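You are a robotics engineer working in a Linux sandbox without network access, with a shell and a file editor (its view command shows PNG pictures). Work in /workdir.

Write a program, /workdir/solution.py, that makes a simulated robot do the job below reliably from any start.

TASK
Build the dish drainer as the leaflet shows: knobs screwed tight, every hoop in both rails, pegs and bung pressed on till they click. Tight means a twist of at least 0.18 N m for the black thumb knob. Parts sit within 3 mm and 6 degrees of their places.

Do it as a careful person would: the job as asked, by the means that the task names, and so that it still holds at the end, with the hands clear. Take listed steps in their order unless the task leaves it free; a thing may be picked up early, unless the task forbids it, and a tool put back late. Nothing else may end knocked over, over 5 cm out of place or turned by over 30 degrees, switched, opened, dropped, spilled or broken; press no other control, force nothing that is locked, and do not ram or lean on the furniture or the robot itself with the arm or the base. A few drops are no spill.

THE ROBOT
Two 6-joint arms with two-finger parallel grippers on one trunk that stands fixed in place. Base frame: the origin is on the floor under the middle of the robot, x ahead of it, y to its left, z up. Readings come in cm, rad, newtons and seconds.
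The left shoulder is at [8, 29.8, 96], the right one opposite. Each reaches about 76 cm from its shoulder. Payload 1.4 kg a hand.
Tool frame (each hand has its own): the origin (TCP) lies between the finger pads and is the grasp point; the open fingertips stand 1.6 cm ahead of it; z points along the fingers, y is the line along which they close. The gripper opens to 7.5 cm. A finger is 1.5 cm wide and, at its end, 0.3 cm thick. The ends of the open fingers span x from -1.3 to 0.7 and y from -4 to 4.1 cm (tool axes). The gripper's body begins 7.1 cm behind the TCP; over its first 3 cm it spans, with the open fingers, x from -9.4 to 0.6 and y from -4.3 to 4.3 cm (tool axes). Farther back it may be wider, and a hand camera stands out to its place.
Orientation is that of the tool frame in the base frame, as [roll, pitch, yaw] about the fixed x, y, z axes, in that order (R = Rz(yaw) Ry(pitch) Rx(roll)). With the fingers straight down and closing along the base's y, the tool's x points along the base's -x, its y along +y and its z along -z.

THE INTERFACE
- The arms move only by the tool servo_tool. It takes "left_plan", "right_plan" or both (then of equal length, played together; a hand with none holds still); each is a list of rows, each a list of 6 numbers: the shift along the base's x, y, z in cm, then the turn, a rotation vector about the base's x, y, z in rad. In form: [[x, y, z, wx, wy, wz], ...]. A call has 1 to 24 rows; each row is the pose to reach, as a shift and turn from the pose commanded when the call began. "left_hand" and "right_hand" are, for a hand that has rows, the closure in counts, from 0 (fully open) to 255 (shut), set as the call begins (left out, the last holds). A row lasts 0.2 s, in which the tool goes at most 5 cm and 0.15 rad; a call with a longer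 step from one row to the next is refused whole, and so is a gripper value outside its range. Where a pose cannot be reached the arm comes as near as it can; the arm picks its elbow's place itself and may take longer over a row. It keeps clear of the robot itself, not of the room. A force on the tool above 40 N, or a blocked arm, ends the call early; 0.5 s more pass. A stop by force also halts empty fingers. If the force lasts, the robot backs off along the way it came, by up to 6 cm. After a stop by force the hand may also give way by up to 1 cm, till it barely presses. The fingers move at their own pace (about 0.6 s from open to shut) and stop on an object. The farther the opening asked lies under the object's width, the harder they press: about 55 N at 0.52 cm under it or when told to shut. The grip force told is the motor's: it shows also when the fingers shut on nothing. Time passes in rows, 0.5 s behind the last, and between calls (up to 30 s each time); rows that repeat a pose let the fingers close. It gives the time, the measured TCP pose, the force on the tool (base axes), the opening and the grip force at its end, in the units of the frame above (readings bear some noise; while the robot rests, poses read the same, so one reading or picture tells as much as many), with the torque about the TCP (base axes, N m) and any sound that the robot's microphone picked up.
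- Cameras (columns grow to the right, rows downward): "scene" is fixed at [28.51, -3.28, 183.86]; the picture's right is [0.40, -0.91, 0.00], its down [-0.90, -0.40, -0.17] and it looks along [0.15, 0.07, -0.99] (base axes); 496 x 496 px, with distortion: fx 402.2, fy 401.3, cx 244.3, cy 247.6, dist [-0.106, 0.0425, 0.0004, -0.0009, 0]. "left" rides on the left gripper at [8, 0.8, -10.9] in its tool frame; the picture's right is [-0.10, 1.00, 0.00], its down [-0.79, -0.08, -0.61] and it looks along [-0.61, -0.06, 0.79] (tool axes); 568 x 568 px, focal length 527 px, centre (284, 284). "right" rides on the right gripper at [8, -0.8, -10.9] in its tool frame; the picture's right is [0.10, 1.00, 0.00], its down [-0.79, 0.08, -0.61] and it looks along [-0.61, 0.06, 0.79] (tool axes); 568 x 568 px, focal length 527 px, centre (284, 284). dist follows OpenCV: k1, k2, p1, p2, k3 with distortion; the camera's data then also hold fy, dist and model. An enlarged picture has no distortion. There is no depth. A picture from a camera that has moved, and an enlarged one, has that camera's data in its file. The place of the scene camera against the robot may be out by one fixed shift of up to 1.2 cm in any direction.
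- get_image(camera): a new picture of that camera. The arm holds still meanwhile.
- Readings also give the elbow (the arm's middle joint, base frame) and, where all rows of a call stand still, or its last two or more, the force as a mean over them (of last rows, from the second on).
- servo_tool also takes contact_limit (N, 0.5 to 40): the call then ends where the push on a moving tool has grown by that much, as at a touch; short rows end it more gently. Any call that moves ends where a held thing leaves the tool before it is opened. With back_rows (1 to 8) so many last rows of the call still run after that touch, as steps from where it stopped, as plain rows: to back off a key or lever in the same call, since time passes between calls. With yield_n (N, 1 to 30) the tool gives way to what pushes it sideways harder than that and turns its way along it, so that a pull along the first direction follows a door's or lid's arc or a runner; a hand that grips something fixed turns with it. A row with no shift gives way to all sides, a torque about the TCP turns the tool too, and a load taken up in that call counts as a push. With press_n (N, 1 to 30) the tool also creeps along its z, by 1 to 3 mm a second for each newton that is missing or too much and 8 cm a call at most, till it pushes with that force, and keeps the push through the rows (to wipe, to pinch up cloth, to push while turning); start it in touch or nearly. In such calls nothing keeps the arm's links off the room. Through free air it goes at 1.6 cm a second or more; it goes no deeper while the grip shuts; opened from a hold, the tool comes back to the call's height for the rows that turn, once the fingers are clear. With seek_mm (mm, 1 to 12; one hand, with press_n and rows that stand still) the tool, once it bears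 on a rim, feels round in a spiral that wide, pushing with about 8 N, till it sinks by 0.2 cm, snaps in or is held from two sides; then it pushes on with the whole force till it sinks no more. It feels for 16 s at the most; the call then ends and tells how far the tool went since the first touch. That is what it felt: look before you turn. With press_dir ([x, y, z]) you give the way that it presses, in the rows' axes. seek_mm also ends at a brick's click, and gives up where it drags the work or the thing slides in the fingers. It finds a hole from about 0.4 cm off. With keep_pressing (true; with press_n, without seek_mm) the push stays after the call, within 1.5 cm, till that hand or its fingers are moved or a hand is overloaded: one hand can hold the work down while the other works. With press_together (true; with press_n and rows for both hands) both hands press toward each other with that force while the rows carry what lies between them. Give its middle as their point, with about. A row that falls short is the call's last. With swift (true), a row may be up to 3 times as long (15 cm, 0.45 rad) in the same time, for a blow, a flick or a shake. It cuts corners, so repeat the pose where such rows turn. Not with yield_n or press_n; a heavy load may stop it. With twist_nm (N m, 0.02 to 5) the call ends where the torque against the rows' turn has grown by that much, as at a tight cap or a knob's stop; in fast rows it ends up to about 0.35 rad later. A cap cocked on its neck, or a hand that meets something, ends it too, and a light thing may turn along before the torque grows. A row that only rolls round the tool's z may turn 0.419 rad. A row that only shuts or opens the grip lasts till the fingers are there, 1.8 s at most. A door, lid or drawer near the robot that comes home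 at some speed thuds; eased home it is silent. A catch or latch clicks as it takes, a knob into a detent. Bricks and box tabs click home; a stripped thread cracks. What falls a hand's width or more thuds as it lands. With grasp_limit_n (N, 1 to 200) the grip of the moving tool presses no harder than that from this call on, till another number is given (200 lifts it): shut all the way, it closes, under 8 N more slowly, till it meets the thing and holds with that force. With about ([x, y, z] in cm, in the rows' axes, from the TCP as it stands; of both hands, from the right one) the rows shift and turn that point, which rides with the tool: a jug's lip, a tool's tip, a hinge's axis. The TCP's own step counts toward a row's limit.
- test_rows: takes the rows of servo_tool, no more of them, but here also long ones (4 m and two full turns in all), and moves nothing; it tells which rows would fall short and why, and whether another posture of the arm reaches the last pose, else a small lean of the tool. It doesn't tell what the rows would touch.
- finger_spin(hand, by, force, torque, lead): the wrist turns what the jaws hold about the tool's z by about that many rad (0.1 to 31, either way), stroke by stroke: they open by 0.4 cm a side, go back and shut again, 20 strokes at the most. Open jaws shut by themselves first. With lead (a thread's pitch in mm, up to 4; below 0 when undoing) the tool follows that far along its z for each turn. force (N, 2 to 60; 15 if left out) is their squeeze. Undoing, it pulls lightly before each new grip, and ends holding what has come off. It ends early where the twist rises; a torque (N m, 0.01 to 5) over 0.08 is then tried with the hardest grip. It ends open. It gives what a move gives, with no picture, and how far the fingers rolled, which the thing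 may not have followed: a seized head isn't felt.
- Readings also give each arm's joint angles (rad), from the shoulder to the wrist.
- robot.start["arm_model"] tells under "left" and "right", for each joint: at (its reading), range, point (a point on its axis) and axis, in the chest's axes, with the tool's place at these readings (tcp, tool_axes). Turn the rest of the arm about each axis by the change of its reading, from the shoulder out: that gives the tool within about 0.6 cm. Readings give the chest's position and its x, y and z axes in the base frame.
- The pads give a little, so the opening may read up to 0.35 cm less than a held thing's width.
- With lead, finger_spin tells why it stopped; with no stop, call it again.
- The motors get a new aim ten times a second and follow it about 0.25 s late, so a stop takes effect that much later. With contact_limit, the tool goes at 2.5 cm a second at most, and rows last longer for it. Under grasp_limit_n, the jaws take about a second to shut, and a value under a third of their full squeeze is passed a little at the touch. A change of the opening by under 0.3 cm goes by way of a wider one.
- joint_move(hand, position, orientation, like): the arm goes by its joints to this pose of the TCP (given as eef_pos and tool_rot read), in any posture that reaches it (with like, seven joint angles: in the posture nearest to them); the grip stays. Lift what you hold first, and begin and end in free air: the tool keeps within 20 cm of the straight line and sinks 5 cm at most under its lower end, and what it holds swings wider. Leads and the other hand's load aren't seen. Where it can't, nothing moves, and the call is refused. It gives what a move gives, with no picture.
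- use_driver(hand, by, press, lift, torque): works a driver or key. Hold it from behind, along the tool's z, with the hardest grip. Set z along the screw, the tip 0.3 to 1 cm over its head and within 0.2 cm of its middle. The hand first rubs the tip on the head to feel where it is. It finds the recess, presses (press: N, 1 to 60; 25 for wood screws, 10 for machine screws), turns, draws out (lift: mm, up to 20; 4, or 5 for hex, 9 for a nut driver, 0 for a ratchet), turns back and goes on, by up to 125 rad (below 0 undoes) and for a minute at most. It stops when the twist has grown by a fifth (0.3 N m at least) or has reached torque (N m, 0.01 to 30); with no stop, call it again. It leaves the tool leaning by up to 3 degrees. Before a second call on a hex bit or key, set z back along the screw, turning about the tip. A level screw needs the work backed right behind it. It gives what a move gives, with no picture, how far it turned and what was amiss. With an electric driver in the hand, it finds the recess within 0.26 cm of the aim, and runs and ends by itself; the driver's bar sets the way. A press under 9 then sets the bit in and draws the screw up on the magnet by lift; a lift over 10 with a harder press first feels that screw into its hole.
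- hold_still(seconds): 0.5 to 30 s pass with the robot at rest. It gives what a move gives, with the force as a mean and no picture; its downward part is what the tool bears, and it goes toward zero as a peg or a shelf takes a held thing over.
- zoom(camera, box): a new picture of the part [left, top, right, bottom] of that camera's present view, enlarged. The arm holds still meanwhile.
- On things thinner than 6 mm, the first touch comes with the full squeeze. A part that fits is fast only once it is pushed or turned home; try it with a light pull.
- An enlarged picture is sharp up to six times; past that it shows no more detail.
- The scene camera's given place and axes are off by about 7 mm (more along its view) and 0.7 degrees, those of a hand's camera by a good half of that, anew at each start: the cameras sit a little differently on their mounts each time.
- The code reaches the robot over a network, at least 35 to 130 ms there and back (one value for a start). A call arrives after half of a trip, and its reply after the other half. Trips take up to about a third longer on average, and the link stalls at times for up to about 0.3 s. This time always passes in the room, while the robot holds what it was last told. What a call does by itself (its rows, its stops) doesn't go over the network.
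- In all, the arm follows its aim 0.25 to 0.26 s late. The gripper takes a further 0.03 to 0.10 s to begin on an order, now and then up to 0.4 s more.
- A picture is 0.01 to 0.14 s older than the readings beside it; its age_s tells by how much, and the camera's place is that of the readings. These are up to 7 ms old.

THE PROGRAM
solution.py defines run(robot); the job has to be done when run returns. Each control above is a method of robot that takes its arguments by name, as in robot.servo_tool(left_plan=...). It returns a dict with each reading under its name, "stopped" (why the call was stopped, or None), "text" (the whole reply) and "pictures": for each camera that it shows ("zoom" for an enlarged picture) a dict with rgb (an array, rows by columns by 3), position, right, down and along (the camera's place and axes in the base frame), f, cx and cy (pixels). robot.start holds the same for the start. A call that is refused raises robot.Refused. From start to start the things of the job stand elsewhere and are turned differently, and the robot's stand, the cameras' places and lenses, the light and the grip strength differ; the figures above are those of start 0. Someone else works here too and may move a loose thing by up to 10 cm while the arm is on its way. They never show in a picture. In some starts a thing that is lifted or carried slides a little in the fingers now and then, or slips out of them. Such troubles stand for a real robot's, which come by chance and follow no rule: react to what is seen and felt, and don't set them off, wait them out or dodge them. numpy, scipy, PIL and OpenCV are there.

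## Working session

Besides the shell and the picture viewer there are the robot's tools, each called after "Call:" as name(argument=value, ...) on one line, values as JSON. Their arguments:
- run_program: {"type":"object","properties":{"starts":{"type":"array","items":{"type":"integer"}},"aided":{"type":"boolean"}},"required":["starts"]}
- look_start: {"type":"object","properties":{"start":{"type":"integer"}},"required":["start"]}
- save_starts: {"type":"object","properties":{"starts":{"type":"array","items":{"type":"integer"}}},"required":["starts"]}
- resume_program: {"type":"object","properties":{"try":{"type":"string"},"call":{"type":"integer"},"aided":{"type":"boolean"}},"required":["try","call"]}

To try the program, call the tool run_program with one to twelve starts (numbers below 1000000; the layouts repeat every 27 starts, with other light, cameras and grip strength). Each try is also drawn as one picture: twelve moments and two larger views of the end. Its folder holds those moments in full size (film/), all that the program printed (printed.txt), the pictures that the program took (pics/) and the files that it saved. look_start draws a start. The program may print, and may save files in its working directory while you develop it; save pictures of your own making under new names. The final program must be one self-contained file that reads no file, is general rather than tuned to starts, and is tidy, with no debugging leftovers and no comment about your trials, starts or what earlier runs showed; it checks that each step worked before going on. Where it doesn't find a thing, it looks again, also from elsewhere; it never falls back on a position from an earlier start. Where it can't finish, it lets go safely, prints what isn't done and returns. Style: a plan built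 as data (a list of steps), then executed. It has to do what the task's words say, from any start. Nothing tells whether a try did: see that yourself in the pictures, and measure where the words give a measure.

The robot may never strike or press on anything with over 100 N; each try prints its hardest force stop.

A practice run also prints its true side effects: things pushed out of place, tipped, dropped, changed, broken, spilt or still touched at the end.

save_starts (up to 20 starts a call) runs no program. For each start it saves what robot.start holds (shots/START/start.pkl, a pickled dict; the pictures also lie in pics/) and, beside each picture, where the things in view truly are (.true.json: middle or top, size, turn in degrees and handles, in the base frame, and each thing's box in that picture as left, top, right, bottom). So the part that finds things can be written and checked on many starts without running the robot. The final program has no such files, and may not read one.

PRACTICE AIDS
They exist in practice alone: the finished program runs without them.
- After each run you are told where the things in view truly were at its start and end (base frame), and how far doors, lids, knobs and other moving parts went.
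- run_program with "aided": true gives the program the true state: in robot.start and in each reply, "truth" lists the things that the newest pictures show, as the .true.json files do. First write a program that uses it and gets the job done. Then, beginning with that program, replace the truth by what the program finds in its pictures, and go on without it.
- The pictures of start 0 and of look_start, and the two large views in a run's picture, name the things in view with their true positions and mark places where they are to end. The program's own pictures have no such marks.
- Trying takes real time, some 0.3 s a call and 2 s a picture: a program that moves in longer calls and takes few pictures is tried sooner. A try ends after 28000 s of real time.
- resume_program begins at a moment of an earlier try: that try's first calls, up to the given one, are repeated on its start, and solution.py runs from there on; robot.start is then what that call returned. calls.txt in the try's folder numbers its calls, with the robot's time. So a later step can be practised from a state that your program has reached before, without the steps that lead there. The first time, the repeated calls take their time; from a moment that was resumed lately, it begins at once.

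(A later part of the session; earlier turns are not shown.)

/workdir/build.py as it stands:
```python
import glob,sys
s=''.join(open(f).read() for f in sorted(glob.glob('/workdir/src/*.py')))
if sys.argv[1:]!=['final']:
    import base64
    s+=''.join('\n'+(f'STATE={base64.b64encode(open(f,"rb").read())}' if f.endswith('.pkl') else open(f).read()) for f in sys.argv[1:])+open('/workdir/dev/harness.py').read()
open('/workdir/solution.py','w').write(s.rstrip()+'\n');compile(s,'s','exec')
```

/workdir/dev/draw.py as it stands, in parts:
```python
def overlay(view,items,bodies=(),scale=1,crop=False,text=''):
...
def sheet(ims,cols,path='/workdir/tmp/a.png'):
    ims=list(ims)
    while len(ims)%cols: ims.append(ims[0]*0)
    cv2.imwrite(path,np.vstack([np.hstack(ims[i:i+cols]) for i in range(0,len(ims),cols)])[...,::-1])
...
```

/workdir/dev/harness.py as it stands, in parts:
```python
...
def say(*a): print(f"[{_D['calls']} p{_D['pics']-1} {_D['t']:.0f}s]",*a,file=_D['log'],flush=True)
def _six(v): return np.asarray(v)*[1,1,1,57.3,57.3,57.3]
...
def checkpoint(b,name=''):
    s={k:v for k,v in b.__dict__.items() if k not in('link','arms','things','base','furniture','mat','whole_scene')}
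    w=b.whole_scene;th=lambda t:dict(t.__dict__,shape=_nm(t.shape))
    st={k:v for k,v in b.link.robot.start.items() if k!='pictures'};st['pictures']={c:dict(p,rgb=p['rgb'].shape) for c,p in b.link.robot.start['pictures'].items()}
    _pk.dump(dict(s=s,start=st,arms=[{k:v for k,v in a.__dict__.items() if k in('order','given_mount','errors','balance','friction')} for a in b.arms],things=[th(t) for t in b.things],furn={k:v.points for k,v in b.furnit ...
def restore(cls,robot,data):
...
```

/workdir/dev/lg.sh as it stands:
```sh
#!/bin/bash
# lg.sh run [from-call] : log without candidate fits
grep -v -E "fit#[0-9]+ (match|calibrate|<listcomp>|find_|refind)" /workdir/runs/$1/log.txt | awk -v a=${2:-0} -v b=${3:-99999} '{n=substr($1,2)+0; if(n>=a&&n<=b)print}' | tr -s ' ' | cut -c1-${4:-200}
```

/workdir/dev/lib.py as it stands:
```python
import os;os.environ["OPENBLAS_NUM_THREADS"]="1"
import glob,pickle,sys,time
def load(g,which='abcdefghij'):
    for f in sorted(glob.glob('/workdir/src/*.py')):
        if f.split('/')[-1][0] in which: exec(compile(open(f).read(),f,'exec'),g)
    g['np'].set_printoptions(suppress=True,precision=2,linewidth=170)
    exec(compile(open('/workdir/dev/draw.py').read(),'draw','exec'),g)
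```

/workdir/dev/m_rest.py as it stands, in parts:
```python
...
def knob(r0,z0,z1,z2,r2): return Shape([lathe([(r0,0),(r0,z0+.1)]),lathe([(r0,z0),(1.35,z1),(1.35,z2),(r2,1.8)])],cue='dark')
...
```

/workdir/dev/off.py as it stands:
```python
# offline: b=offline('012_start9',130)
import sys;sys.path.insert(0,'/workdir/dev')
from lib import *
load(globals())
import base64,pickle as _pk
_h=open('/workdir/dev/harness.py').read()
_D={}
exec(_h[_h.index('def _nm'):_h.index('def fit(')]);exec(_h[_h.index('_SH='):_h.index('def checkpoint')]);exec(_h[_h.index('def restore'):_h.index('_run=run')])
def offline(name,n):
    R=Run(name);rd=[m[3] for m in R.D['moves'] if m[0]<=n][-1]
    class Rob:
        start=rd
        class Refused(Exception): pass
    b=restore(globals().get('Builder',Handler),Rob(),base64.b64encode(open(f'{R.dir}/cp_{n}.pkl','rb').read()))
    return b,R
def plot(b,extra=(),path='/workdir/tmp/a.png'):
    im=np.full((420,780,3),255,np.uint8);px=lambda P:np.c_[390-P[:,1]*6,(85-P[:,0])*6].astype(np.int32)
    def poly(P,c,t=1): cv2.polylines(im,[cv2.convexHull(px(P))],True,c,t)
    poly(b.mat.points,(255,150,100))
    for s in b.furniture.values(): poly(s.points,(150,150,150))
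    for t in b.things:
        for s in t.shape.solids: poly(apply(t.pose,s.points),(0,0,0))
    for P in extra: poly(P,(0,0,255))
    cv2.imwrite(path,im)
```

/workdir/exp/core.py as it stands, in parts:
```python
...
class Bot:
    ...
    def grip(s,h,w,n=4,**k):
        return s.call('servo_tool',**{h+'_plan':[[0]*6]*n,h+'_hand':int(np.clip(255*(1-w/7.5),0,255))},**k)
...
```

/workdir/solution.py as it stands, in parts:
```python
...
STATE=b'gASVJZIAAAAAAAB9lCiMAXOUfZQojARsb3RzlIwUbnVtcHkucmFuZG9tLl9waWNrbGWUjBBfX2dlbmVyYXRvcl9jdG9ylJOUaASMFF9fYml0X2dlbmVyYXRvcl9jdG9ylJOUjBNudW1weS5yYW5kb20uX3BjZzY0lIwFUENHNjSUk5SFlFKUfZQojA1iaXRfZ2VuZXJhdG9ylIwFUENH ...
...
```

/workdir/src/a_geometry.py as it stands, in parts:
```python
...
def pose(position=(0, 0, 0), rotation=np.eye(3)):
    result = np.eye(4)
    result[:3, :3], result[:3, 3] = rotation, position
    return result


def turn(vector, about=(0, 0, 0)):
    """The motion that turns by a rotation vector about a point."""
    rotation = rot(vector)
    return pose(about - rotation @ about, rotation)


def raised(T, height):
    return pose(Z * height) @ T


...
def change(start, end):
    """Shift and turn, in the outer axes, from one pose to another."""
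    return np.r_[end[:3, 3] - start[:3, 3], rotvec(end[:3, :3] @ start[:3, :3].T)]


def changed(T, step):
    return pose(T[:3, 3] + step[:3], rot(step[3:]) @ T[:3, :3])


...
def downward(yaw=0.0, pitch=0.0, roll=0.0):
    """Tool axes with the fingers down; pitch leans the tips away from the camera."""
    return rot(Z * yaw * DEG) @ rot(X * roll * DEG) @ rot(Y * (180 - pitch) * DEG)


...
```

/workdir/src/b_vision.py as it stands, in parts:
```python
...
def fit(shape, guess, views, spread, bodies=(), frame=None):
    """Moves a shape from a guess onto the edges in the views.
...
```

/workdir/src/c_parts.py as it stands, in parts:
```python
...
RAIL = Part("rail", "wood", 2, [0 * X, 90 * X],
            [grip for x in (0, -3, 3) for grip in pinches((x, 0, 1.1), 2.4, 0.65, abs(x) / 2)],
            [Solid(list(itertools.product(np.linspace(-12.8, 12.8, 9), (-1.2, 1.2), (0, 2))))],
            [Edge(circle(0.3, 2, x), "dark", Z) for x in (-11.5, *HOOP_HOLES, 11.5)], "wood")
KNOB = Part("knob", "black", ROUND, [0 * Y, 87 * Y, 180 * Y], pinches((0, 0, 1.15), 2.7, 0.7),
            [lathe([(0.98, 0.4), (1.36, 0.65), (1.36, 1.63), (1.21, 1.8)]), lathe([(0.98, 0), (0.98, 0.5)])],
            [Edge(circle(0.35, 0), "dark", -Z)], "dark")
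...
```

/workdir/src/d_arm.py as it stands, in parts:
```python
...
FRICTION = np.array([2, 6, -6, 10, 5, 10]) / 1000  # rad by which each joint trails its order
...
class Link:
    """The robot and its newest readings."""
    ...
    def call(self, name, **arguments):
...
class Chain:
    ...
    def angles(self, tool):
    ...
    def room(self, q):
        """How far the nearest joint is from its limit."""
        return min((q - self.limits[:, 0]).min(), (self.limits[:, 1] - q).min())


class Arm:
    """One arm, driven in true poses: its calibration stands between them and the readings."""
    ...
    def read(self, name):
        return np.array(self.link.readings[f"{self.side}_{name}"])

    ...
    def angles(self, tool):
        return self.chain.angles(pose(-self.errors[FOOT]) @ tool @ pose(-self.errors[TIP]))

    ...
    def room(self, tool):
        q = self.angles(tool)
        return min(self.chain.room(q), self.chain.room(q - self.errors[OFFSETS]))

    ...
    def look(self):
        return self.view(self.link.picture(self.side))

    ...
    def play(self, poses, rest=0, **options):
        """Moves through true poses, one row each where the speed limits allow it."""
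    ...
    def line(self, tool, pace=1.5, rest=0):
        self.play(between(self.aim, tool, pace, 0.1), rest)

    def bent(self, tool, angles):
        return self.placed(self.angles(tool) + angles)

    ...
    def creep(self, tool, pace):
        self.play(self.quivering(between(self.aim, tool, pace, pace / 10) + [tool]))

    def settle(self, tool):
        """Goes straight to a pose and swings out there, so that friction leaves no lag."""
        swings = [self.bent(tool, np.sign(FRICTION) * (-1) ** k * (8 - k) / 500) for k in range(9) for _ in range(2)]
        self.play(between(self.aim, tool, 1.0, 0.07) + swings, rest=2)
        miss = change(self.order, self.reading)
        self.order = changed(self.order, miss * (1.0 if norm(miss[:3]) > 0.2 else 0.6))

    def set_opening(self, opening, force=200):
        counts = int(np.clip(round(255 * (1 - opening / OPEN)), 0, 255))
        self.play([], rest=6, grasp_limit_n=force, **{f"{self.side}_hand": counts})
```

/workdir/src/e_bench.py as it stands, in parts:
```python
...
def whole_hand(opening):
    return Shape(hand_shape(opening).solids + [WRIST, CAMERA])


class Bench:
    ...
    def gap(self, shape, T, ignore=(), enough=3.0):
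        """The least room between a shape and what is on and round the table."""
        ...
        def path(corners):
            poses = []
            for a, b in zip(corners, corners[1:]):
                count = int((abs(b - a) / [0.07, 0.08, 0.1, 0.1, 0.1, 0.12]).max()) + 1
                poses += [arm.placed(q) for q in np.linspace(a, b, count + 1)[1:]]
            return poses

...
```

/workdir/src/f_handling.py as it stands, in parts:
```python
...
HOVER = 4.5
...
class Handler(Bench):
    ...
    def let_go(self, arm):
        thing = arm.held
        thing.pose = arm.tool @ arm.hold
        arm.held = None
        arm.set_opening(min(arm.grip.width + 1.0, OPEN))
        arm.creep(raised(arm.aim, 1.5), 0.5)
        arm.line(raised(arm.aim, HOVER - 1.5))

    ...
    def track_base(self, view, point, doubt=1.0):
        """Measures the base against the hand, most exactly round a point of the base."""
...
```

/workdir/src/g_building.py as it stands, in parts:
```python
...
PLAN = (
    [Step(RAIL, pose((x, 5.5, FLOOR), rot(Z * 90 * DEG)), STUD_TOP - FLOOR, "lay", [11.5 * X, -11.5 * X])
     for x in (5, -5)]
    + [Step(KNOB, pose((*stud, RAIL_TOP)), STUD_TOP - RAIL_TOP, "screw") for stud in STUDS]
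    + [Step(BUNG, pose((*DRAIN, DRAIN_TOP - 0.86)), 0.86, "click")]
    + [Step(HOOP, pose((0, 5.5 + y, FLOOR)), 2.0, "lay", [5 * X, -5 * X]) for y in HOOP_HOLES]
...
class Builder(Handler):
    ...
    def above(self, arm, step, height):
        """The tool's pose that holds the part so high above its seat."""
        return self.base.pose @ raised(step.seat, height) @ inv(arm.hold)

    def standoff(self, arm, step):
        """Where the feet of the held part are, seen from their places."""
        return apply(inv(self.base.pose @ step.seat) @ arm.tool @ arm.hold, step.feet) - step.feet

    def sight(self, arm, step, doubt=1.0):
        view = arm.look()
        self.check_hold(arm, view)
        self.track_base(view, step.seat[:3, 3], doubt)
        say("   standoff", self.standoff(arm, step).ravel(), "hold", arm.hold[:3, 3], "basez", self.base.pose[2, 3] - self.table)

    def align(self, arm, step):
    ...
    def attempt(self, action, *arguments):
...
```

```bash
cd /workdir; dev/lg.sh 014_start9 | cut -c1-190
```

```text
[130 p-1 0s] EXAMINE peg@[ 33.52 -10.58 74.36] T2
[133 p0 384s] SET_ASIDE peg@[33.41 -9.86 74.14] T0 [ 40. -30. 96.] 
[133 p0 384s] PICK peg@[33.41 -9.86 74.14] T0 move(right c=2.5 g=0.00 z0=[-0. 0. -1.] to [ 36.36 -33.24 74.28] x1=[-0.87 0.5 -0. ])
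[141 p2 403s] PUT_DOWN right [ 36.36 -33.24 74.28]
[143 p3 408s] fit#24 check_hold peg s=0.63 n=59 at [ 36.41 -33.37 77.52] d=[ 0.07 -0.03 0.03 -0.12 -0.23 -0. ]
[143 p3 408s] fit#25 check_hold peg s=0.67 n=59 at [ 36.39 -33.36 77.62] d=[ 0.05 -0.02 0.13 -0.24 -0.53 -0. ]
[145 p3 414s] LET_GO right
[148 p3 422s] EXAMINE rail@[31.1 10.41 74.47] T2
[151 p4 430s] SET_ASIDE rail@[31.19 9.87 74.32] T0 [40. 30. 96.] 
[151 p4 430s] PICK rail@[31.19 9.87 74.32] T0 move(left c=3.0 g=0.00 z0=[-0.01 -0. -1. ] to [40.86 49.26 73.58] x1=[-1. 0. -0.])
[154 p5 438s] TROUBLE in pick the rail has moved
[154 p5 438s] RECOVER
[156 p5 441s] EXAMINE rail@[31.19 9.87 74.32] T0
[160 p6 452s] SET_ASIDE rail@[33.11 6.75 74.55] T1 [40. 30. 96.] 
[160 p6 452s] PICK rail@[33.11 6.75 74.55] T1 move(left c=4.1 g=0.00 z0=[-0.01 0. -1. ] to [40.86 49.26 73.58] x1=[-1. 0. -0.])
[168 p8 472s] PUT_DOWN left [40.86 49.26 73.58]
[171 p9 479s] fit#60 check_hold rail s=0.45 n=141 at [40.63 49.2 76.71] d=[ 0. 0. 0.01 -0. -0.19 -0.02]
[171 p9 479s] fit#61 check_hold rail s=0.46 n=141 at [40.68 49.2 76.66] d=[ 0.05 -0. -0.04 0. -0.66 -0.06]
[173 p9 486s] LET_GO left
[176 p9 495s] EXAMINE rail@[37.3 9.75 74.28] T0
[179 p10 503s] SET_ASIDE rail@[37.29 9.81 74.28] T0 [40. 30. 96.] 
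[179 p10 503s] PICK rail@[37.29 9.81 74.28] T0 move(left c=2.7 g=0.00 z0=[ 0.01 -0. -1. ] to [40.86 55.26 73.58] x1=[-1. 0. -0.])
[187 p12 521s] PUT_DOWN left [40.86 55.26 73.58]
[190 p13 529s] fit#74 check_hold rail s=0.60 n=137 at [40.76 55.35 76.97] d=[ 0.07 -0. 0.05 -0. -0.11 0.01]
[190 p13 529s] fit#75 check_hold rail s=0.63 n=137 at [40.83 55.35 76.91] d=[ 0.14 -0.01 -0.02 0.02 -0.63 0.04]
[192 p13 536s] LET_GO left
[195 p13 544s] EXAMINE knob@[ 28.24 -16.79 74.42] T1
[199 p14 555s] SET_ASIDE knob@[ 28.06 -16.56 74.46] T0 [ 40. -30. 96.] 
[199 p14 555s] PICK knob@[ 28.06 -16.56 74.46] T0 move(right c=4.0 g=0.50 z0=[-0.22 -0.13 -0.97] to [ 34.86 -27.24 74.28] x1=[ 0.48 -0.84 0.26])
[207 p16 578s] PUT_DOWN right [ 34.86 -27.24 74.28]
[209 p17 583s] fit#88 check_hold knob s=0.84 n=38 at [ 34.47 -27.18 76.96] d=[ 0.02 -0.04 -0.02 -0.01 -0. 0. ]
[209 p17 583s] fit#89 check_hold knob s=0.84 n=39 at [ 34.47 -27.19 76.98] d=[ 0.03 -0.05 0. 0.22 0.12 -0. ]
[211 p17 588s] LET_GO right
[214 p17 596s] PULL_BASE [37.67 2.76 74.28]
[218 p18 609s] fit#90 track_base Assembly s=0.70 n=94 at [51.9 4.62 74.49] d=[ 0.23 -0.14 0.2 -0.05 -0.02 -0.14]
[228 p18 631s] CHECK_BASE
[233 p19 644s] CHECKPOINT 233 pulled
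[233 p19 644s] MOUNT 
[233 p19 644s] EXAMINE rail@[40.75 49.23 73.59] T1
[237 p20 656s] LOSE rail@[40.75 49.23 73.59] T1
[237 p20 656s] SURVEY [40.76 49.22 74.59]
[255 p27 712s] TROUBLE in lose the rail was not where it had been
[255 p27 712s] RECOVER
[257 p27 716s] MOUNT 
[257 p27 716s] EXAMINE rail@[40.78 55.28 73.58] T1
[260 p28 725s] PICK rail@[40.67 55.49 73.28] T1 move(left c=3.0 g=0.25 z0=[ 0.13 0.02 -0.99] to [44.25 7.7 74.9 ] x1=[ 0.08 0.99 -0.13])
[268 p30 743s] ALIGN left 
[271 p31 750s] fit#232 check_hold rail s=0.84 n=138 at [44.18 7.88 81.27] d=[-0.01 -0.05 0.05 0.09 -0.01 0.05]
[271 p31 750s] fit#233 check_hold rail s=0.85 n=138 at [44.18 7.88 81.29] d=[-0.01 -0.04 0.06 0.11 -0.09 0.09]
[271 p31 750s] fit#234 track_base Assembly s=0.88 n=66 at [38.96 2.72 74.39] d=[ 0.16 0.08 0.11 -0.04 0.01 0.07]
[271 p31 750s] standoff [-0.07 -0.19 6.21 -0.07 -0.28 6.33] hold [ 0.13 -0.01 1.93] basez 0.808336694355873
[273 p32 755s] fit#235 check_hold rail s=0.87 n=138 at [44.51 7.58 78.69] d=[ 0. 0. 0.01 -0. 0. 0.02]
[273 p32 755s] fit#236 check_hold rail s=0.87 n=138 at [44.51 7.59 78.7 ] d=[ 0. 0.01 0.02 0.03 -0.01 0.04]
[273 p32 755s] fit#237 track_base Assembly s=0.90 n=49 at [38.92 2.7 74.43] d=[-0.04 -0.02 0.04 -0.03 0.03 0.04]
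[273 p32 755s] standoff [0.17 0.11 3.69 0.17 0.21 3.59] hold [ 0.13 -0.01 1.93] basez 0.847450632011757
[275 p33 760s] fit#238 check_hold rail s=0.86 n=138 at [44.06 7.98 78.23] d=[ 0. 0. 0. -0.07 0.01 0.02]
[275 p33 760s] fit#239 check_hold rail s=0.86 n=138 at [44.06 7.98 78.23] d=[ 0. 0.01 0.01 -0.07 -0.01 0.04]
[275 p33 760s] fit#240 track_base Assembly s=0.87 n=34 at [38.97 2.68 74.52] d=[ 0.05 -0.02 0.09 -0.04 0.04 0.06]
[275 p33 760s] standoff [-0.19 -0.36 3.1 -0.19 -0.37 3.09] hold [ 0.13 -0.01 1.92] basez 0.9361914251944086
[277 p34 765s] fit#241 check_hold rail s=0.87 n=138 at [44.46 7.82 78.76] d=[ 0. 0. 0. -0. 0. 0.02]
[277 p34 765s] fit#242 check_hold rail s=0.87 n=138 at [44.46 7.82 78.76] d=[ 0. 0. 0. 0.01 -0. 0.03]
[277 p34 765s] fit#243 track_base Assembly s=0.89 n=46 at [38.94 2.68 74.53] d=[-0.03 -0. 0.02 -0.01 0. -0.03]
[277 p34 765s] standoff [-0.08 0.09 3.57 -0.08 0.05 3.65] hold [ 0.14 -0.01 1.92] basez 0.9455545703768848
[279 p35 770s] fit#244 check_hold rail s=0.87 n=138 at [44.59 7.64 78.95] d=[ 0. 0. 0. 0.01 -0. 0.01]
[279 p35 770s] fit#245 check_hold rail s=0.87 n=138 at [44.59 7.64 78.95] d=[ 0. 0. 0. 0.02 -0. 0.03]
[279 p35 770s] fit#246 track_base Assembly s=0.91 n=52 at [38.91 2.69 74.48] d=[-0.03 0. -0.05 0.01 -0.03 0.06]
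[279 p35 770s] standoff [0.1 0.28 3.87 0.1 0.24 3.83] hold [ 0.14 -0.01 1.92] basez 0.8973714809451394
[279 p35 770s] ENTER left 
[281 p35 779s] enter [0.11 0.01 2.08 0.11 0.13 2.03] 3.1 [-5. 3.6 -1.4]
[281 p35 779s] -> True
[283 p35 789s] PRESS left 3
[284 p35 791s] press 3 [ 0.09 -0.14 -0.29 0.09 -0.03 -0.4 ] [-5.7 3.7 10.5] [-0.4 -0.08 -0.02] None
[285 p36 791s] fit#247 check_hold rail s=0.70 n=137 at [44.25 7.67 74.75] d=[-0. -0. -0.01 -0.15 0.01 0.02]
[285 p36 791s] fit#248 check_hold rail s=0.70 n=137 at [44.25 7.65 74.74] d=[-0. -0.02 -0.02 -0.37 -0. 0.07]
[285 p36 791s] fit#249 track_base Assembly s=0.98 n=23 at [38.78 2.7 74.44] d=[-0.13 0.01 -0.05 0.01 0.01 -0.03]
[285 p36 791s] standoff [ 0.09 -0. -0.22 0.09 0.08 -0.38] hold [ 0.14 -0.01 1.93] basez 0.852818178281666
[285 p36 791s] PRESS left 0
[286 p36 793s] press 0 [ 0.11 0.07 0. 0.11 0.18 -0.18] [ 1.5 -0.2 -1.8] [-0.06 -0.03 0.02] None
[286 p36 793s] LET_GO left
[290 p37 801s] fit#250 track_base Assembly s=0.75 n=220 at [38.91 2.63 74.49] d=[ 0.13 -0.07 0.05 -0.06 -0.02 -0.18]
[290 p37 801s] fit#251 mount rail s=0.77 n=190 at [44.36 7.66 75.07] d=[-0. -0.02 -0.03 -0.11 -0.04 -0.01]
[291 p37 802s] CHECKPOINT 291 rail
[291 p37 802s] MOUNT 
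[291 p37 802s] EXAMINE rail@[46.49 48.79 73.35] T4
[295 p38 813s] PICK rail@[46.6 48.98 73.36] T1 move(left c=2.8 g=0.25 z0=[ 0.13 -0.01 -0.99] to [34.4 8.53 74.9 ] x1=[ 0.08 0.99 -0.13])
[303 p40 830s] ALIGN left 
[306 p41 837s] fit#276 check_hold rail s=0.81 n=140 at [34.25 8.62 81.22] d=[-0.01 -0.01 0.06 -0.1 0.01 0.04]
[306 p41 837s] fit#277 check_hold rail s=0.84 n=139 at [34.26 8.67 81.27] d=[ 0. 0.03 0.11 0.08 -0.04 0.07]
[306 p41 837s] fit#278 track_base Assembly s=0.58 n=132 at [38.98 2.6 74.45] d=[ 0.06 -0.03 0.17 -0.19 -0.07 -0.13]
[306 p41 837s] standoff [-0.06 -0.15 6.15 -0.06 -0.31 6.2 ] hold [ 0.22 -0.01 1.96] basez 0.8686367691187087
[308 p42 843s] fit#279 check_hold rail s=0.80 n=141 at [34.39 8.53 78.43] d=[-0.01 -0.01 0. -0.11 0.01 0.06]
[308 p42 843s] fit#280 check_hold rail s=0.79 n=140 at [34.39 8.51 78.41] d=[-0.01 -0.03 -0.02 -0.27 -0.02 0.12]
[308 p42 843s] fit#281 track_base Assembly s=0.69 n=66 at [39.07 2.61 74.5 ] d=[ 0.09 0.01 0.07 -0.06 -0.01 0.19]
[308 p42 843s] standoff [ 0. -0.19 3.35 0. -0.14 3.29] hold [ 0.22 -0.01 1.96] basez 0.9117870849857326
[310 p43 848s] fit#282 check_hold rail s=0.82 n=140 at [34.31 8.68 78.53] d=[0. 0. 0.01 0.02 0. 0. ]
[310 p43 848s] fit#283 check_hold rail s=0.82 n=141 at [34.32 8.7 78.54] d=[0.01 0.02 0.02 0.09 0.03 0. ]
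[310 p43 848s] fit#284 track_base Assembly s=0.73 n=56 at [39.09 2.53 74.58] d=[ 0.02 -0.08 0.09 -0.08 -0.04 -0.06]
[310 p43 848s] standoff [-0.22 -0.3 3.29 -0.22 -0.26 3.4 ] hold [ 0.22 -0.01 1.96] basez 0.9939894173657251
[312 p44 853s] fit#285 check_hold rail s=0.81 n=141 at [34.81 8.31 78.79] d=[ 0. 0.01 0.01 0.05 -0. -0. ]
[312 p44 853s] fit#286 check_hold rail s=0.82 n=140 at [34.81 8.33 78.81] d=[ 0. 0.03 0.03 0.17 0.01 -0.01]
[312 p44 853s] fit#287 track_base Assembly s=0.64 n=95 at [39. 2.51 74.47] d=[-0.09 -0.02 -0.1 -0.05 0.01 -0.04]
[312 p44 853s] standoff [0.08 0.35 3.77 0.08 0.3 3.63] hold [ 0.23 -0.01 1.95] basez 0.8838237953791293
[314 p45 858s] fit#288 check_hold rail s=0.82 n=140 at [34.31 8.49 78.62] d=[-0. 0. 0. 0.02 -0. 0.01]
[314 p45 858s] fit#289 check_hold rail s=0.82 n=140 at [34.31 8.49 78.62] d=[-0. 0.01 0.01 0.03 -0. 0.02]
[314 p45 858s] fit#290 track_base Assembly s=0.68 n=63 at [39.14 2.56 74.55] d=[ 0.14 0.05 0.09 -0.05 -0.01 0.22]
[314 p45 858s] standoff [-0.01 -0.31 3.41 -0. -0.3 3.5 ] hold [ 0.23 -0.01 1.94] basez 0.9657196015611476
[314 p45 858s] ENTER left 
[316 p45 865s] enter [ 0.12 -0.07 2.44 0.12 -0.05 2.41] 3.1 [-5.1 3.9 0.6]
[316 p45 865s] -> True
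[318 p45 874s] PRESS left 3
[319 p45 876s] press 3 [ 0.07 -0.03 -0.13 0.07 -0.04 -0.28] [ 2.5 -1.7 3.8] [-0.18 0.04 0. ] None
[320 p46 876s] fit#291 check_hold rail s=0.90 n=141 at [34.57 8.39 74.96] d=[-0. 0.01 0.01 -0.18 0.02 0.03]
[320 p46 876s] fit#292 check_hold rail s=0.90 n=139 at [34.57 8.4 74.98] d=[ 0. 0.02 0.02 -0.19 0.01 0.05]
[320 p46 876s] fit#293 track_base Assembly s=0.90 n=29 at [39.14 2.55 74.52] d=[-0.01 -0.01 -0.03 -0.03 0.01 -0.14]
[320 p46 876s] standoff [ 0.06 -0.01 -0.05 0.06 -0.09 -0.29] hold [ 0.24 -0.01 1.93] basez 0.9320267587054616
[320 p46 876s] PRESS left 0
[321 p46 878s] press 0 [ 0.11 0.01 0.09 0.11 -0.05 -0.15] [ 4.7 -4.8 -3.4] [-0.02 0.05 -0.03] None
[321 p46 878s] LET_GO left
[325 p47 886s] fit#294 track_base Assembly s=0.76 n=307 at [39.02 2.49 74.53] d=[-0.11 -0.05 0.01 -0.14 -0.06 -0.05]
[325 p47 886s] fit#295 mount rail s=0.87 n=189 at [34.51 8.39 75.11] d=[-0. -0.01 -0.02 -0.14 -0.04 0.01]
[326 p47 888s] CHECKPOINT 326 rail
```

```bash
cd /workdir
cat > exp/x6.py <<'E'
def run(robot):
    L=Link(robot);a=Arm(L,'left');rng=np.random.default_rng(0)
    err=lambda:(a.chain.angles(a.reading)-a.chain.angles(a.order))*1000
    T=pose((42,10,90),downward(60));a.line(T,3,rest=3);q=a.angles(T)
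    say(L.readings['left_joint angles'],L.readings['left_eef_pos'],L.readings['left_tool_rot'],list(L.readings))
    s=np.sign(a.angles(raised(T,-1))-q+1e-7);say('s',s,(a.angles(raised(T,-1))-q)*1000)
    for k in list(range(0,40,4))+list(range(40,-20,-4)):
        a.play([a.bent(T,s*k/1000)],rest=1);say('hyst',k,(a.chain.angles(a.reading)-q)*s*1000)
    for t in(1,2,4): L.call('hold_still',seconds=t);say('creep',t,err())
    for T in(T,pose((35,15,88),downward(0))):
        a.line(T,3,rest=1)
        for k in range(5):
            G=changed(T,rng.normal(0,1,6)*[.1,.1,.1,.003,.003,.003])
            sw=[a.bent(G,np.sign(FRICTION)*(-1)**k*(8-k)/500) for k in range(9) for _ in range(2)]
            a.play(sw,rest=2);say('dither',err(),change(a.order,a.reading)[:3])
        for k in range(5):
            G=changed(T,rng.normal(0,1,6)*[.1,.1,.1,.003,.003,.003])
            a.play([a.bent(G,-s*d/1000) for d in(35,35,35,25,17,10,5,2,0)],rest=2);say('oneside',err(),change(a.order,a.reading)[:3])
        for k in range(3):
            G=raised(G,-.5);a.line(G,.2,rest=2);say('down',err(),change(a.order,a.reading)[:3])
E
python build.py exp/x6.py
cat > tmp/t2.py <<'E'
exec(open('/workdir/dev/off.py').read())
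R=Run('014_start9');ims=[]
for p,fs in((6,[]),(20,[]),(28,[]),(31,[233]),(36,[248]),(47,[295])):
    v=R.pic(p);ims.append(cv2.resize(overlay(v,[(RAIL,R.fits[k]['pose'],(255,0,0)) for k in fs],text=str(p)),(500,500)))
sheet(ims,3)
E
python tmp/t2.py
```

```text
(no output)
```

View /workdir/tmp/a.png

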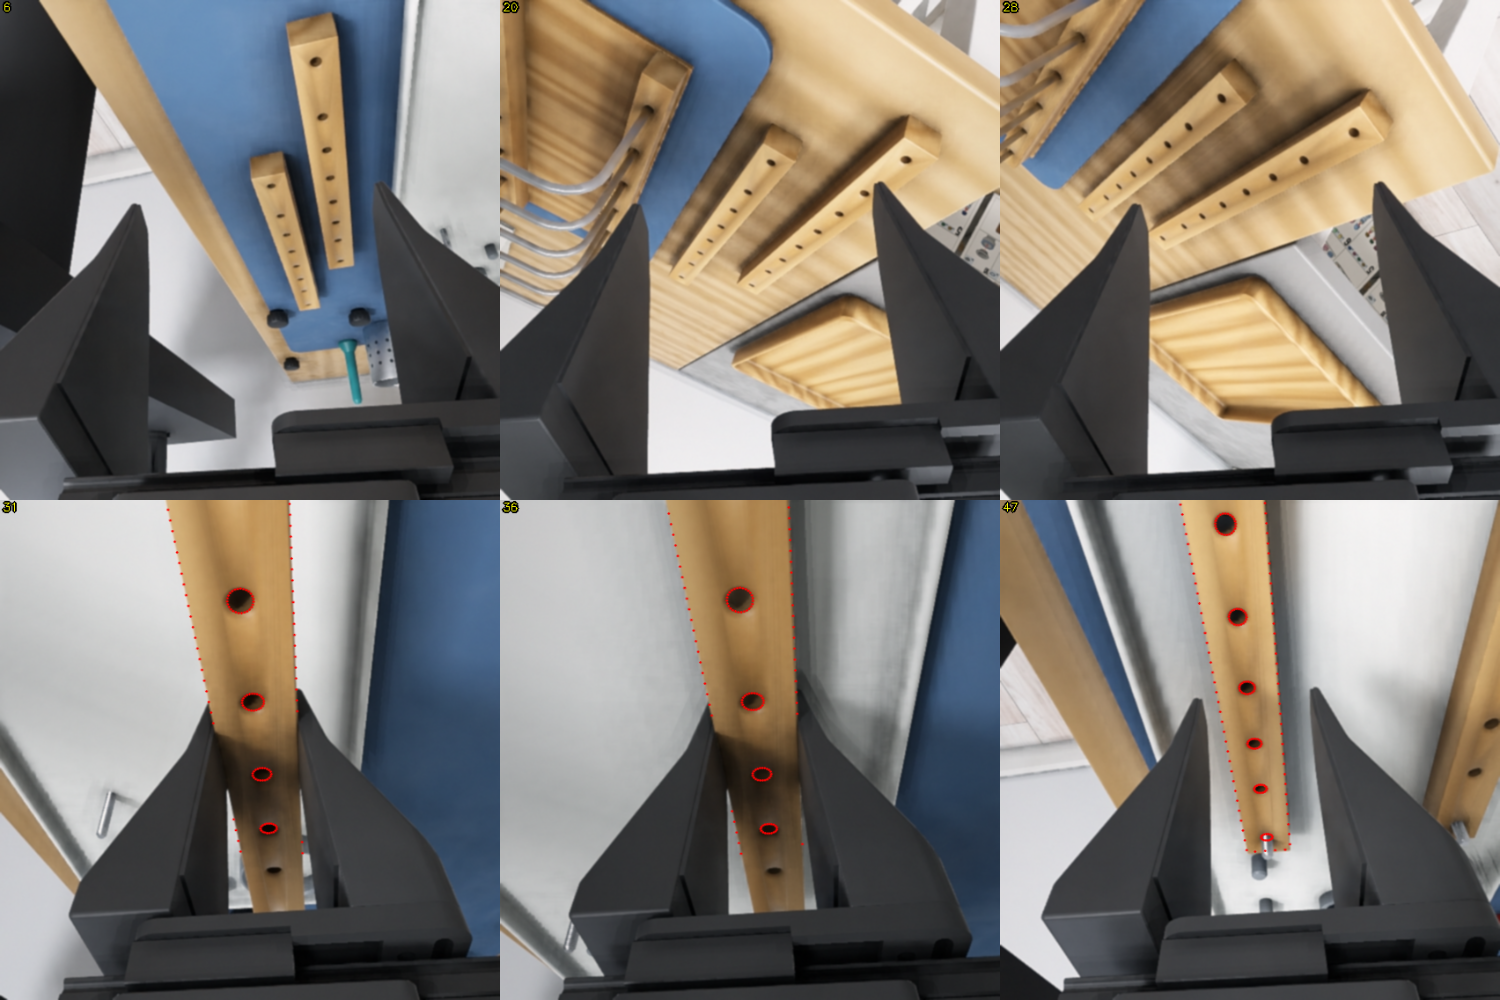

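Call:
run_program(starts=[9], aided=true)

```text
start 9: the program ran to its end; ended at 125 s after 57 calls; force stops 0; side effects: none; picture: runs/015_start9/film.png
truly, at the start (base frame, cm): drainer base middle [51.9, 4.3, 76.5], turned -90.0 degrees; beech rail middle [31.4, 9.3, 75.7], turned -90.0 degrees; beech rail middle [37.4, 9.3, 75.7], turned -90.0 degrees; wire hoop middle [34.8, 35.3, 80.2], turned -90.0 degrees; wire hoop middle [39.4, 35.3, 80.2], turned -90.0 degrees; wire hoop middle [44.0, 35.3, 80.2], turned -90.0 degrees; wire hoop middle [48.6, 35.3, 80.2], turned -90.0 degrees; wire hoop middle [53.2, 35.3, 80.2], turned -90.0 degrees; wire hoop middle [57.8, 35.3, 80.2], turned -90.0 degrees; cutlery cup middle [42.2, -28.4, 78.7], turned -179.0 degrees; cutlery divider middle [56.3, -33.9, 79.6], turned -48.0 degrees; black thumb knob middle [27.1, -41.4, 74.9], turned 160.0 degrees; black thumb knob middle [44.6, -48.1, 74.9], turned -126.0 degrees; black thumb knob middle [28.8, -17.3, 75.6], turned -133.0 degrees; black thumb knob middle [38.9, -20.8, 75.6], turned 5.0 degrees; glass peg middle [33.9, -11.0, 79.4], turned 144.0 degrees
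truly, at the end (base frame, cm): drainer base middle [51.9, 4.3, 76.5], turned -90.0 degrees; beech rail middle [31.4, 9.3, 75.7], turned -90.0 degrees; beech rail middle [37.4, 9.3, 75.7], turned -90.0 degrees; wire hoop middle [34.8, 35.3, 80.2], turned -90.0 degrees; wire hoop middle [39.4, 35.3, 80.2], turned -90.0 degrees; wire hoop middle [44.0, 35.3, 80.2], turned -90.0 degrees; wire hoop middle [48.6, 35.3, 80.2], turned -90.0 degrees; wire hoop middle [53.2, 35.3, 80.2], turned -90.0 degrees; wire hoop middle [57.8, 35.3, 80.2], turned -90.0 degrees; cutlery cup middle [42.2, -28.4, 78.7], turned -179.0 degrees; cutlery divider middle [56.3, -33.9, 79.6], turned -48.0 degrees; black thumb knob middle [27.1, -41.4, 74.9], turned 160.0 degrees; black thumb knob middle [44.6, -48.1, 74.9], turned -126.0 degrees; black thumb knob middle [28.8, -17.3, 75.6], turned -133.0 degrees; black thumb knob middle [38.9, -20.8, 75.6], turned 5.0 degrees; glass peg middle [33.9, -11.0, 79.4], turned 144.0 degrees
calls 57 pics 0 sim 125.3 real 114 cpu 1
```

```bash
cd /workdir; dev/lg.sh 015_start9 0 999 400
```

```text
[1 p-1 4s] [0.394, 0.569, 0.0, 1.408, 1.155, 1.566, 1.431] [41.88, 10.26, 90.05] [-3.133, -0.004, -2.105] ['stopped', 'text', 'time_s', 'left_eef_pos', 'left_tool_rot', 'left_contact_force', 'left_mean force', 'left_torque', 'left_gripper_width', 'left_grasp_force', 'left_joint angles', 'left_elbow', 'right_eef_pos', 'right_tool_rot', 'right_contact_force', 'right_mean force', 'right_torque', 'rig
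[1 p-1 4s] s [ 1. 1. 1. -1. 1. 1.] [ 0. 7.27 28.72 -35.99 0. 0. ]
[2 p-1 5s] hyst 0 [ 6.46 -14.24 21.23 14.94 5.16 17.03]
[3 p-1 6s] hyst 4 [ 8.03 -9.13 21.82 16.82 3.61 16.62]
[4 p-1 7s] hyst 8 [ 9.8 -5.19 21.98 19.66 5.45 16.38]
[5 p-1 8s] hyst 12 [13.24 8.76 14.88 17.97 7.28 16.88]
[6 p-1 9s] hyst 16 [15.66 9.71 22.25 19.1 8.31 15.38]
[7 p-1 10s] hyst 20 [21.13 16.24 21.11 17.98 11.4 17.97]
[8 p-1 11s] hyst 24 [21.05 16.8 25.49 21.94 11.28 16.9 ]
[9 p-1 12s] hyst 28 [29. 22.96 29.97 24.82 23.32 17.26]
[10 p-1 13s] hyst 32 [30.3 23.14 37.65 30.81 22.01 18.58]
[11 p-1 14s] hyst 36 [34.55 37.15 31.82 31.05 26.72 25.2 ]
[12 p-1 15s] hyst 40 [35.76 36.81 37.09 34.78 27.48 27.48]
[13 p-1 16s] hyst 36 [35.39 36.6 35.81 33.24 27.41 29.1 ]
[14 p-1 17s] hyst 32 [33.38 35.66 25.53 29.09 27.48 28.87]
[15 p-1 18s] hyst 28 [29.08 36.07 22.25 25.39 26.36 28.56]
[16 p-1 19s] hyst 24 [26.85 24.62 31.5 29.31 26.3 27.15]
[17 p-1 20s] hyst 20 [20.89 24.62 25.39 25.76 22.62 28.03]
[18 p-1 21s] hyst 16 [18.1 24.66 9.83 17.17 23.69 27.08]
[19 p-1 22s] hyst 12 [13.89 16.64 12. 17.13 19.56 20.7 ]
[20 p-1 23s] hyst 8 [12.93 15.76 8.57 12.86 19.58 18.73]
[21 p-1 24s] hyst 4 [ 7.04 15.04 2.89 10.09 16.09 12.76]
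[22 p-1 25s] hyst 0 [-0.34 12.56 -8.02 0.44 3.48 12.28]
[23 p-1 26s] hyst -4 [ -3.89 10.2 -14.55 -2.52 -1.78 6.72]
[24 p-1 27s] hyst -8 [ -7.03 7.57 -18.39 -7. -1.53 3.58]
[25 p-1 28s] hyst -12 [-11.84 -0.25 -20.81 -9.7 -5.67 -1.17]
[26 p-1 29s] hyst -16 [-17.05 -11.31 -16.94 -11.39 -10.14 -8.26]
[27 p-1 30s] creep 1 [-1.05 4.69 -0.94 -4.61 5.86 7.74]
[28 p-1 33s] creep 2 [-1.15 4.26 -0.66 -4.46 5.85 7.64]
[29 p-1 38s] creep 4 [-0.93 1.68 3.03 -7.56 6.09 7.87]
[31 p-1 43s] dither [-1.59 -1.51 10.21 -0.93 -0.89 3.09] [-0.27 0.06 -0.19]
[32 p-1 48s] dither [-0.44 -1.86 6.48 -0.58 -0.87 3.29] [-0.16 0.07 -0.09]
[33 p-1 52s] dither [-0.14 0.05 -1.31 0.31 1.06 6.51] [-0.01 -0.02 0.03]
[34 p-1 57s] dither [-3.48 2.14 2.86 1.16 -1.23 2.14] [-0.18 -0.05 -0.16]
[35 p-1 62s] dither [-0.65 2.41 -5.5 1.87 -1.57 -1.39] [ 0.09 -0.04 0.03]
[36 p-1 64s] oneside [-0.57 -8.74 6.98 0.11 -7.77 -6.9 ] [-0.07 0.14 0.14]
[37 p-1 67s] oneside [ -4.71 -2.23 -3.49 4.13 -10.13 -8.53] [ 0.02 -0.04 0.13]
[38 p-1 70s] oneside [ -3.65 -5.93 0.77 4.08 -11.91 -10.19] [-0.03 0.06 0.16]
[39 p-1 73s] oneside [-3.47 -7.06 5.57 0.73 -8.12 -9.88] [-0.1 0.03 0.1 ]
[40 p-1 75s] oneside [ -2.09 -4.53 -1.68 6.23 -12.51 -7.45] [-0. 0.13 0.17]
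[41 p-1 77s] down [ -1.19 -5.48 -5.4 7.91 -12.16 -6.5 ] [0.08 0.13 0.3 ]
[42 p-1 79s] down [ -2.01 -7.4 -1.18 7.61 -12.4 -7.35] [-0.02 0.14 0.27]
[43 p-1 80s] down [ -2.65 -4.36 -3.17 6.57 -12.4 -7.99] [0.03 0.09 0.2 ]
[45 p-1 88s] dither [-1.31 3.45 -2.97 1.3 -1.48 -0.5 ] [ 0.02 -0.03 -0.04]
[46 p-1 93s] dither [-1.91 3.79 -4.02 -3.57 -1.7 0.55] [ 0.15 -0.1 -0.05]
[47 p-1 97s] dither [ 0.81 0.54 -3.79 2.48 -0.76 0.03] [0.07 0.01 0.07]
[48 p-1 102s] dither [-0.2 0.66 -4.26 1.22 0.81 2.12] [ 0.09 -0.05 0.07]
[49 p-1 106s] dither [-0.8 1.94 -0.5 -2.23 -0.04 2.67] [ 0.04 -0.03 -0.06]
[50 p-1 109s] oneside [-5.37 -7.85 4.39 3.34 -6.42 -7.87] [-0.18 -0.03 0.15]
[51 p-1 112s] oneside [-3.4 -0.68 -2.45 6.8 -6.88 -9.02] [-0.08 -0. 0.08]
[52 p-1 115s] oneside [-3.49 2.8 -8.02 4.89 -6.17 -8.22] [ 0.1 -0.09 0.08]
[53 p-1 118s] oneside [ -4.19 0.04 -0.01 2.61 -12.3 -9.21] [-0.03 0.05 -0.01]
[54 p-1 120s] oneside [-0.78 0.51 -0.51 4.38 -8.33 -5.9 ] [-0.04 0.12 -0. ]
[55 p-1 122s] down [-2.67 3.08 -6.98 7.38 -8.74 -6.78] [0.04 0.02 0.06]
[56 p-1 124s] down [-4.04 -0.61 -3.29 7.39 -8.73 -8.15] [-0.06 0.01 0.1 ]
[57 p-1 125s] down [-3.29 -2.21 -4.34 10.04 -8.74 -7.41] [-0.06 0.04 0.18]
```

```bash
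cd /workdir
cat > tmp/e.py <<'E'
import sys;sys.path.insert(0,'dev');from ed import ed
ed('d',('    def settle(','    def set_opening'),'')
ed('f','''        arm.creep(thing.pose @ grip.tool, 0.2)
''','''        arm.line(thing.pose @ grip.tool, 0.2, rest=1)
''',
'''        arm.creep(raised(arm.aim, 1.5), 0.5)
        arm.line(raised(arm.aim, HOVER - 1.5))
''','''        arm.line(raised(arm.aim, HOVER), 0.6, rest=2)
''')
ed('g',('        for _ in range(4):\n            arm.settle','    def enter'),'''        arm.line(self.above(arm, step, step.entry + 0.5), 0.5, rest=3)
        self.sight(arm, step)

''',
'    def mount(self','''    def stroke(self, arm, step):
        """The longest clockwise row of seats through which the hand can turn a knob."""
        rows, hand = [[]], whole_hand(4.0)
        for yaw in np.arange(0, 4 * np.pi, 0.14):
            turned = step._replace(seat=step.seat @ turn(-Z * yaw))
            tool = self.above(arm, turned, 0)
            if min(arm.room(tool), arm.room(raised(tool, 5))) > 0.06 and self.gap(hand, tool, [arm.held]) > 0.25:
                rows[-1].append(turned)
            else:
                rows.append([])
        return max(rows, key=len)

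    def mount(self''')
E
python tmp/e.py
cat > exp/x7.py <<'E'
def cp(b,n=''): b.link.call('hold_still',seconds=.5);checkpoint(b,n)
def run(robot):
    b=restore(Builder,robot,STATE)
    arm,step=b.attempt(b.fetch,PLAN[4])
    row=b.stroke(arm,step)[:24];say(len(row));step=row[0]
    b.align(arm,step)
    def st(n,s): say(n,b.standoff(arm,s).ravel(),arm.read('contact_force'),arm.read('torque'),'lag',_six(change(arm.order,arm.reading))[5].round(1),arm.opening,arm.read('grasp_force'))
    arm.creep(b.above(arm,step,step.entry-.6),.25);st('down',step);b.sight(arm,step)
    say([t for t in b.link.readings.get('truth',{}).get('things',[]) if 'knob' in str(t)])
    for k in range(9):
        h=b.standoff(arm,step)[0,2]
        arm.play([b.above(arm,s,h-.3) for s in row[1:]],rest=1);st('turned',row[-1])
        h=b.standoff(arm,step)[0,2]
        tq=abs(arm.read('torque')[2])
        if k%3==0: b.sight(arm,row[-1])
        arm.set_opening(4)
        if tq>.3: break
        arm.play([b.above(arm,s,max(h,.1)) for s in row[-2::-1]],rest=1)
        v=arm.look();b.track_base(v,step.seat[:3,3]);fit(KNOB,b.base.pose@raised(step.seat,.6),[v],(.03,.03,.5,1,1,.1))
        arm.set_opening(0,20);st('shut',step)
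    b.let_go(arm);arm.look()
E
python build.py exp/x7.py runs/014_start9/cp_326.pkl; tail -2 runs/014_start9/calls.txt
```

```text
325 886.4 s get_image
326 887.6 s hold_still
```

Call:
resume_program(try="014_start9", call=326, aided=true)

```text
start 9: the program ran to its end; ended at 933 s after 20 calls; force stops 0; side effects: drainer knob0 is still touched; picture: runs/016_start9/film.png
truly, at the start (base frame, cm): drainer base middle [51.9, 4.3, 76.5], turned -90.0 degrees; beech rail middle [31.4, 9.3, 75.7], turned -90.0 degrees; beech rail middle [37.4, 9.3, 75.7], turned -90.0 degrees; wire hoop middle [34.8, 35.3, 80.2], turned -90.0 degrees; wire hoop middle [39.4, 35.3, 80.2], turned -90.0 degrees; wire hoop middle [44.0, 35.3, 80.2], turned -90.0 degrees; wire hoop middle [48.6, 35.3, 80.2], turned -90.0 degrees; wire hoop middle [53.2, 35.3, 80.2], turned -90.0 degrees; wire hoop middle [57.8, 35.3, 80.2], turned -90.0 degrees; cutlery cup middle [42.2, -28.4, 78.7], turned -179.0 degrees; cutlery divider middle [56.3, -33.9, 79.6], turned -48.0 degrees; black thumb knob middle [27.1, -41.4, 74.9], turned 160.0 degrees; black thumb knob middle [44.6, -48.1, 74.9], turned -126.0 degrees; black thumb knob middle [28.8, -17.3, 75.6], turned -133.0 degrees; black thumb knob middle [38.9, -20.8, 75.6], turned 5.0 degrees; glass peg middle [33.9, -11.0, 79.4], turned 144.0 degrees
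truly, at the end (base frame, cm): drainer base middle [39.0, 2.2, 76.5], turned -94.0 degrees; beech rail middle [34.4, 8.1, 76.3], turned -94.0 degrees; beech rail middle [44.4, 7.4, 76.3], turned -94.0 degrees; wire hoop middle [34.8, 35.3, 80.2], turned -90.0 degrees; wire hoop middle [39.4, 35.3, 80.2], turned -90.0 degrees; wire hoop middle [44.0, 35.3, 80.2], turned -90.0 degrees; wire hoop middle [48.6, 35.3, 80.2], turned -90.0 degrees; wire hoop middle [53.2, 35.3, 80.2], turned -90.0 degrees; wire hoop middle [57.8, 35.3, 80.2], turned -90.0 degrees; cutlery cup middle [42.2, -28.4, 78.7], turned -179.0 degrees; cutlery divider middle [56.3, -33.9, 79.6], turned -48.0 degrees; black thumb knob middle [43.6, -4.2, 78.8], turned 15.0 degrees; black thumb knob middle [44.6, -48.1, 74.9], turned -126.0 degrees; black thumb knob middle [35.5, -28.1, 75.6], turned -41.0 degrees; black thumb knob middle [38.9, -20.8, 75.6], turned 5.0 degrees; glass peg middle [37.0, -33.7, 79.4], turned 81.0 degrees
Traceback (most recent call last):
  File "solution.py", line 1794, in run
    try: _run(robot)
         ~~~~^^^^^^^
  File "solution.py", line 1706, in run
    say([t for t in b.link.readings.get('truth',{}).get('things',[]) if 'knob' in str(t)])
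                    ^^^^^^^^^^^^^^^^^^^^^^^^^^^^^^^^^^^
AttributeError: 'list' object has no attribute 'get'
calls 346 pics 6 sim 933.1 real 52 cpu 4
```

```bash
cd /workdir; dev/lg.sh 016_start9 0 999 330 | grep -v check_hold
```

```text
[326 p-1 0s] EXAMINE knob@[ 25.94 -41.01 74.05] T0
[329 p0 898s] PICK knob@[ 25.97 -41.01 73.7 ] T0 move(right c=4.0 g=0.00 z0=[ 0. -0. -1.] to [43.49 -3.92 76.9 ] x1=[-0.09 -1. 0. ])
[337 p2 912s] 24
[337 p2 912s] ALIGN right 
[341 p3 924s] fit#14 track_base Assembly s=0.66 n=416 at [38.69 2.99 74.25] d=[-0.33 0.5 -0.03 -0.07 0.27 0.45]
[341 p3 924s] standoff [-0.4 0.51 4.25] hold [-0.03 -0. 2.02] basez 0.6662993628070097
[343 p4 927s] fit#17 track_base Assembly s=0.66 n=321 at [38.62 3.1 74.22] d=[-0.09 0.11 -0.01 -0.04 0.28 0.05]
[343 p4 927s] standoff [-0.14 0.16 1.76] hold [-0.03 -0. 2.02] basez 0.63961280460002
[345 p4 933s] down [-0.03 0.04 0.67] [-2.7 -3.9 3.6] [-0.1 0.25 -0.01] lag -0.1 2.58 54.0
[346 p5 933s] fit#20 track_base Assembly s=0.65 n=307 at [38.58 3.09 74.2 ] d=[-0.05 -0.01 -0. -0.06 0.35 -0.14]
[346 p5 933s] standoff [-0.06 -0. 0.69] hold [-0.04 -0.01 2.01] basez 0.6205062311488945
```

```bash
cd /workdir; sed -i "s/get('truth',{}).get('things',\[\])/get('truth',[])/" exp/x7.py; python build.py exp/x7.py runs/014_start9/cp_326.pkl
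```

```text
(no output)
```

Call:
resume_program(try="014_start9", call=326, aided=true)

```text
start 9: the program ran to its end; ended at 1013 s after 50 calls; force stops 0; side effects: none; picture: runs/017_start9/film.png
truly, at the start (base frame, cm): drainer base middle [51.9, 4.3, 76.5], turned -90.0 degrees; beech rail middle [31.4, 9.3, 75.7], turned -90.0 degrees; beech rail middle [37.4, 9.3, 75.7], turned -90.0 degrees; wire hoop middle [34.8, 35.3, 80.2], turned -90.0 degrees; wire hoop middle [39.4, 35.3, 80.2], turned -90.0 degrees; wire hoop middle [44.0, 35.3, 80.2], turned -90.0 degrees; wire hoop middle [48.6, 35.3, 80.2], turned -90.0 degrees; wire hoop middle [53.2, 35.3, 80.2], turned -90.0 degrees; wire hoop middle [57.8, 35.3, 80.2], turned -90.0 degrees; cutlery cup middle [42.2, -28.4, 78.7], turned -179.0 degrees; cutlery divider middle [56.3, -33.9, 79.6], turned -48.0 degrees; black thumb knob middle [27.1, -41.4, 74.9], turned 160.0 degrees; black thumb knob middle [44.6, -48.1, 74.9], turned -126.0 degrees; black thumb knob middle [28.8, -17.3, 75.6], turned -133.0 degrees; black thumb knob middle [38.9, -20.8, 75.6], turned 5.0 degrees; glass peg middle [33.9, -11.0, 79.4], turned 144.0 degrees
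truly, at the end (base frame, cm): drainer base middle [39.0, 2.2, 76.5], turned -94.0 degrees; beech rail middle [34.4, 8.1, 76.3], turned -94.0 degrees; beech rail middle [44.4, 7.3, 76.3], turned -94.0 degrees; wire hoop middle [34.8, 35.3, 80.2], turned -90.0 degrees; wire hoop middle [39.4, 35.3, 80.2], turned -90.0 degrees; wire hoop middle [44.0, 35.3, 80.2], turned -90.0 degrees; wire hoop middle [48.6, 35.3, 80.2], turned -90.0 degrees; wire hoop middle [53.2, 35.3, 80.2], turned -90.0 degrees; wire hoop middle [57.8, 35.3, 80.2], turned -90.0 degrees; cutlery cup middle [42.2, -28.4, 78.7], turned -179.0 degrees; cutlery divider middle [56.3, -33.9, 79.6], turned -48.0 degrees; black thumb knob middle [43.5, -4.2, 78.6], turned -117.0 degrees; black thumb knob middle [44.6, -48.1, 74.9], turned -126.0 degrees; black thumb knob middle [35.5, -28.1, 75.6], turned -41.0 degrees; glass peg middle [63.3, -28.6, 79.4], turned -106.0 degrees; glass peg middle [45.9, -36.4, 79.4], turned -6.0 degrees
calls 376 pics 13 sim 1012.4 real 189 cpu 5
```

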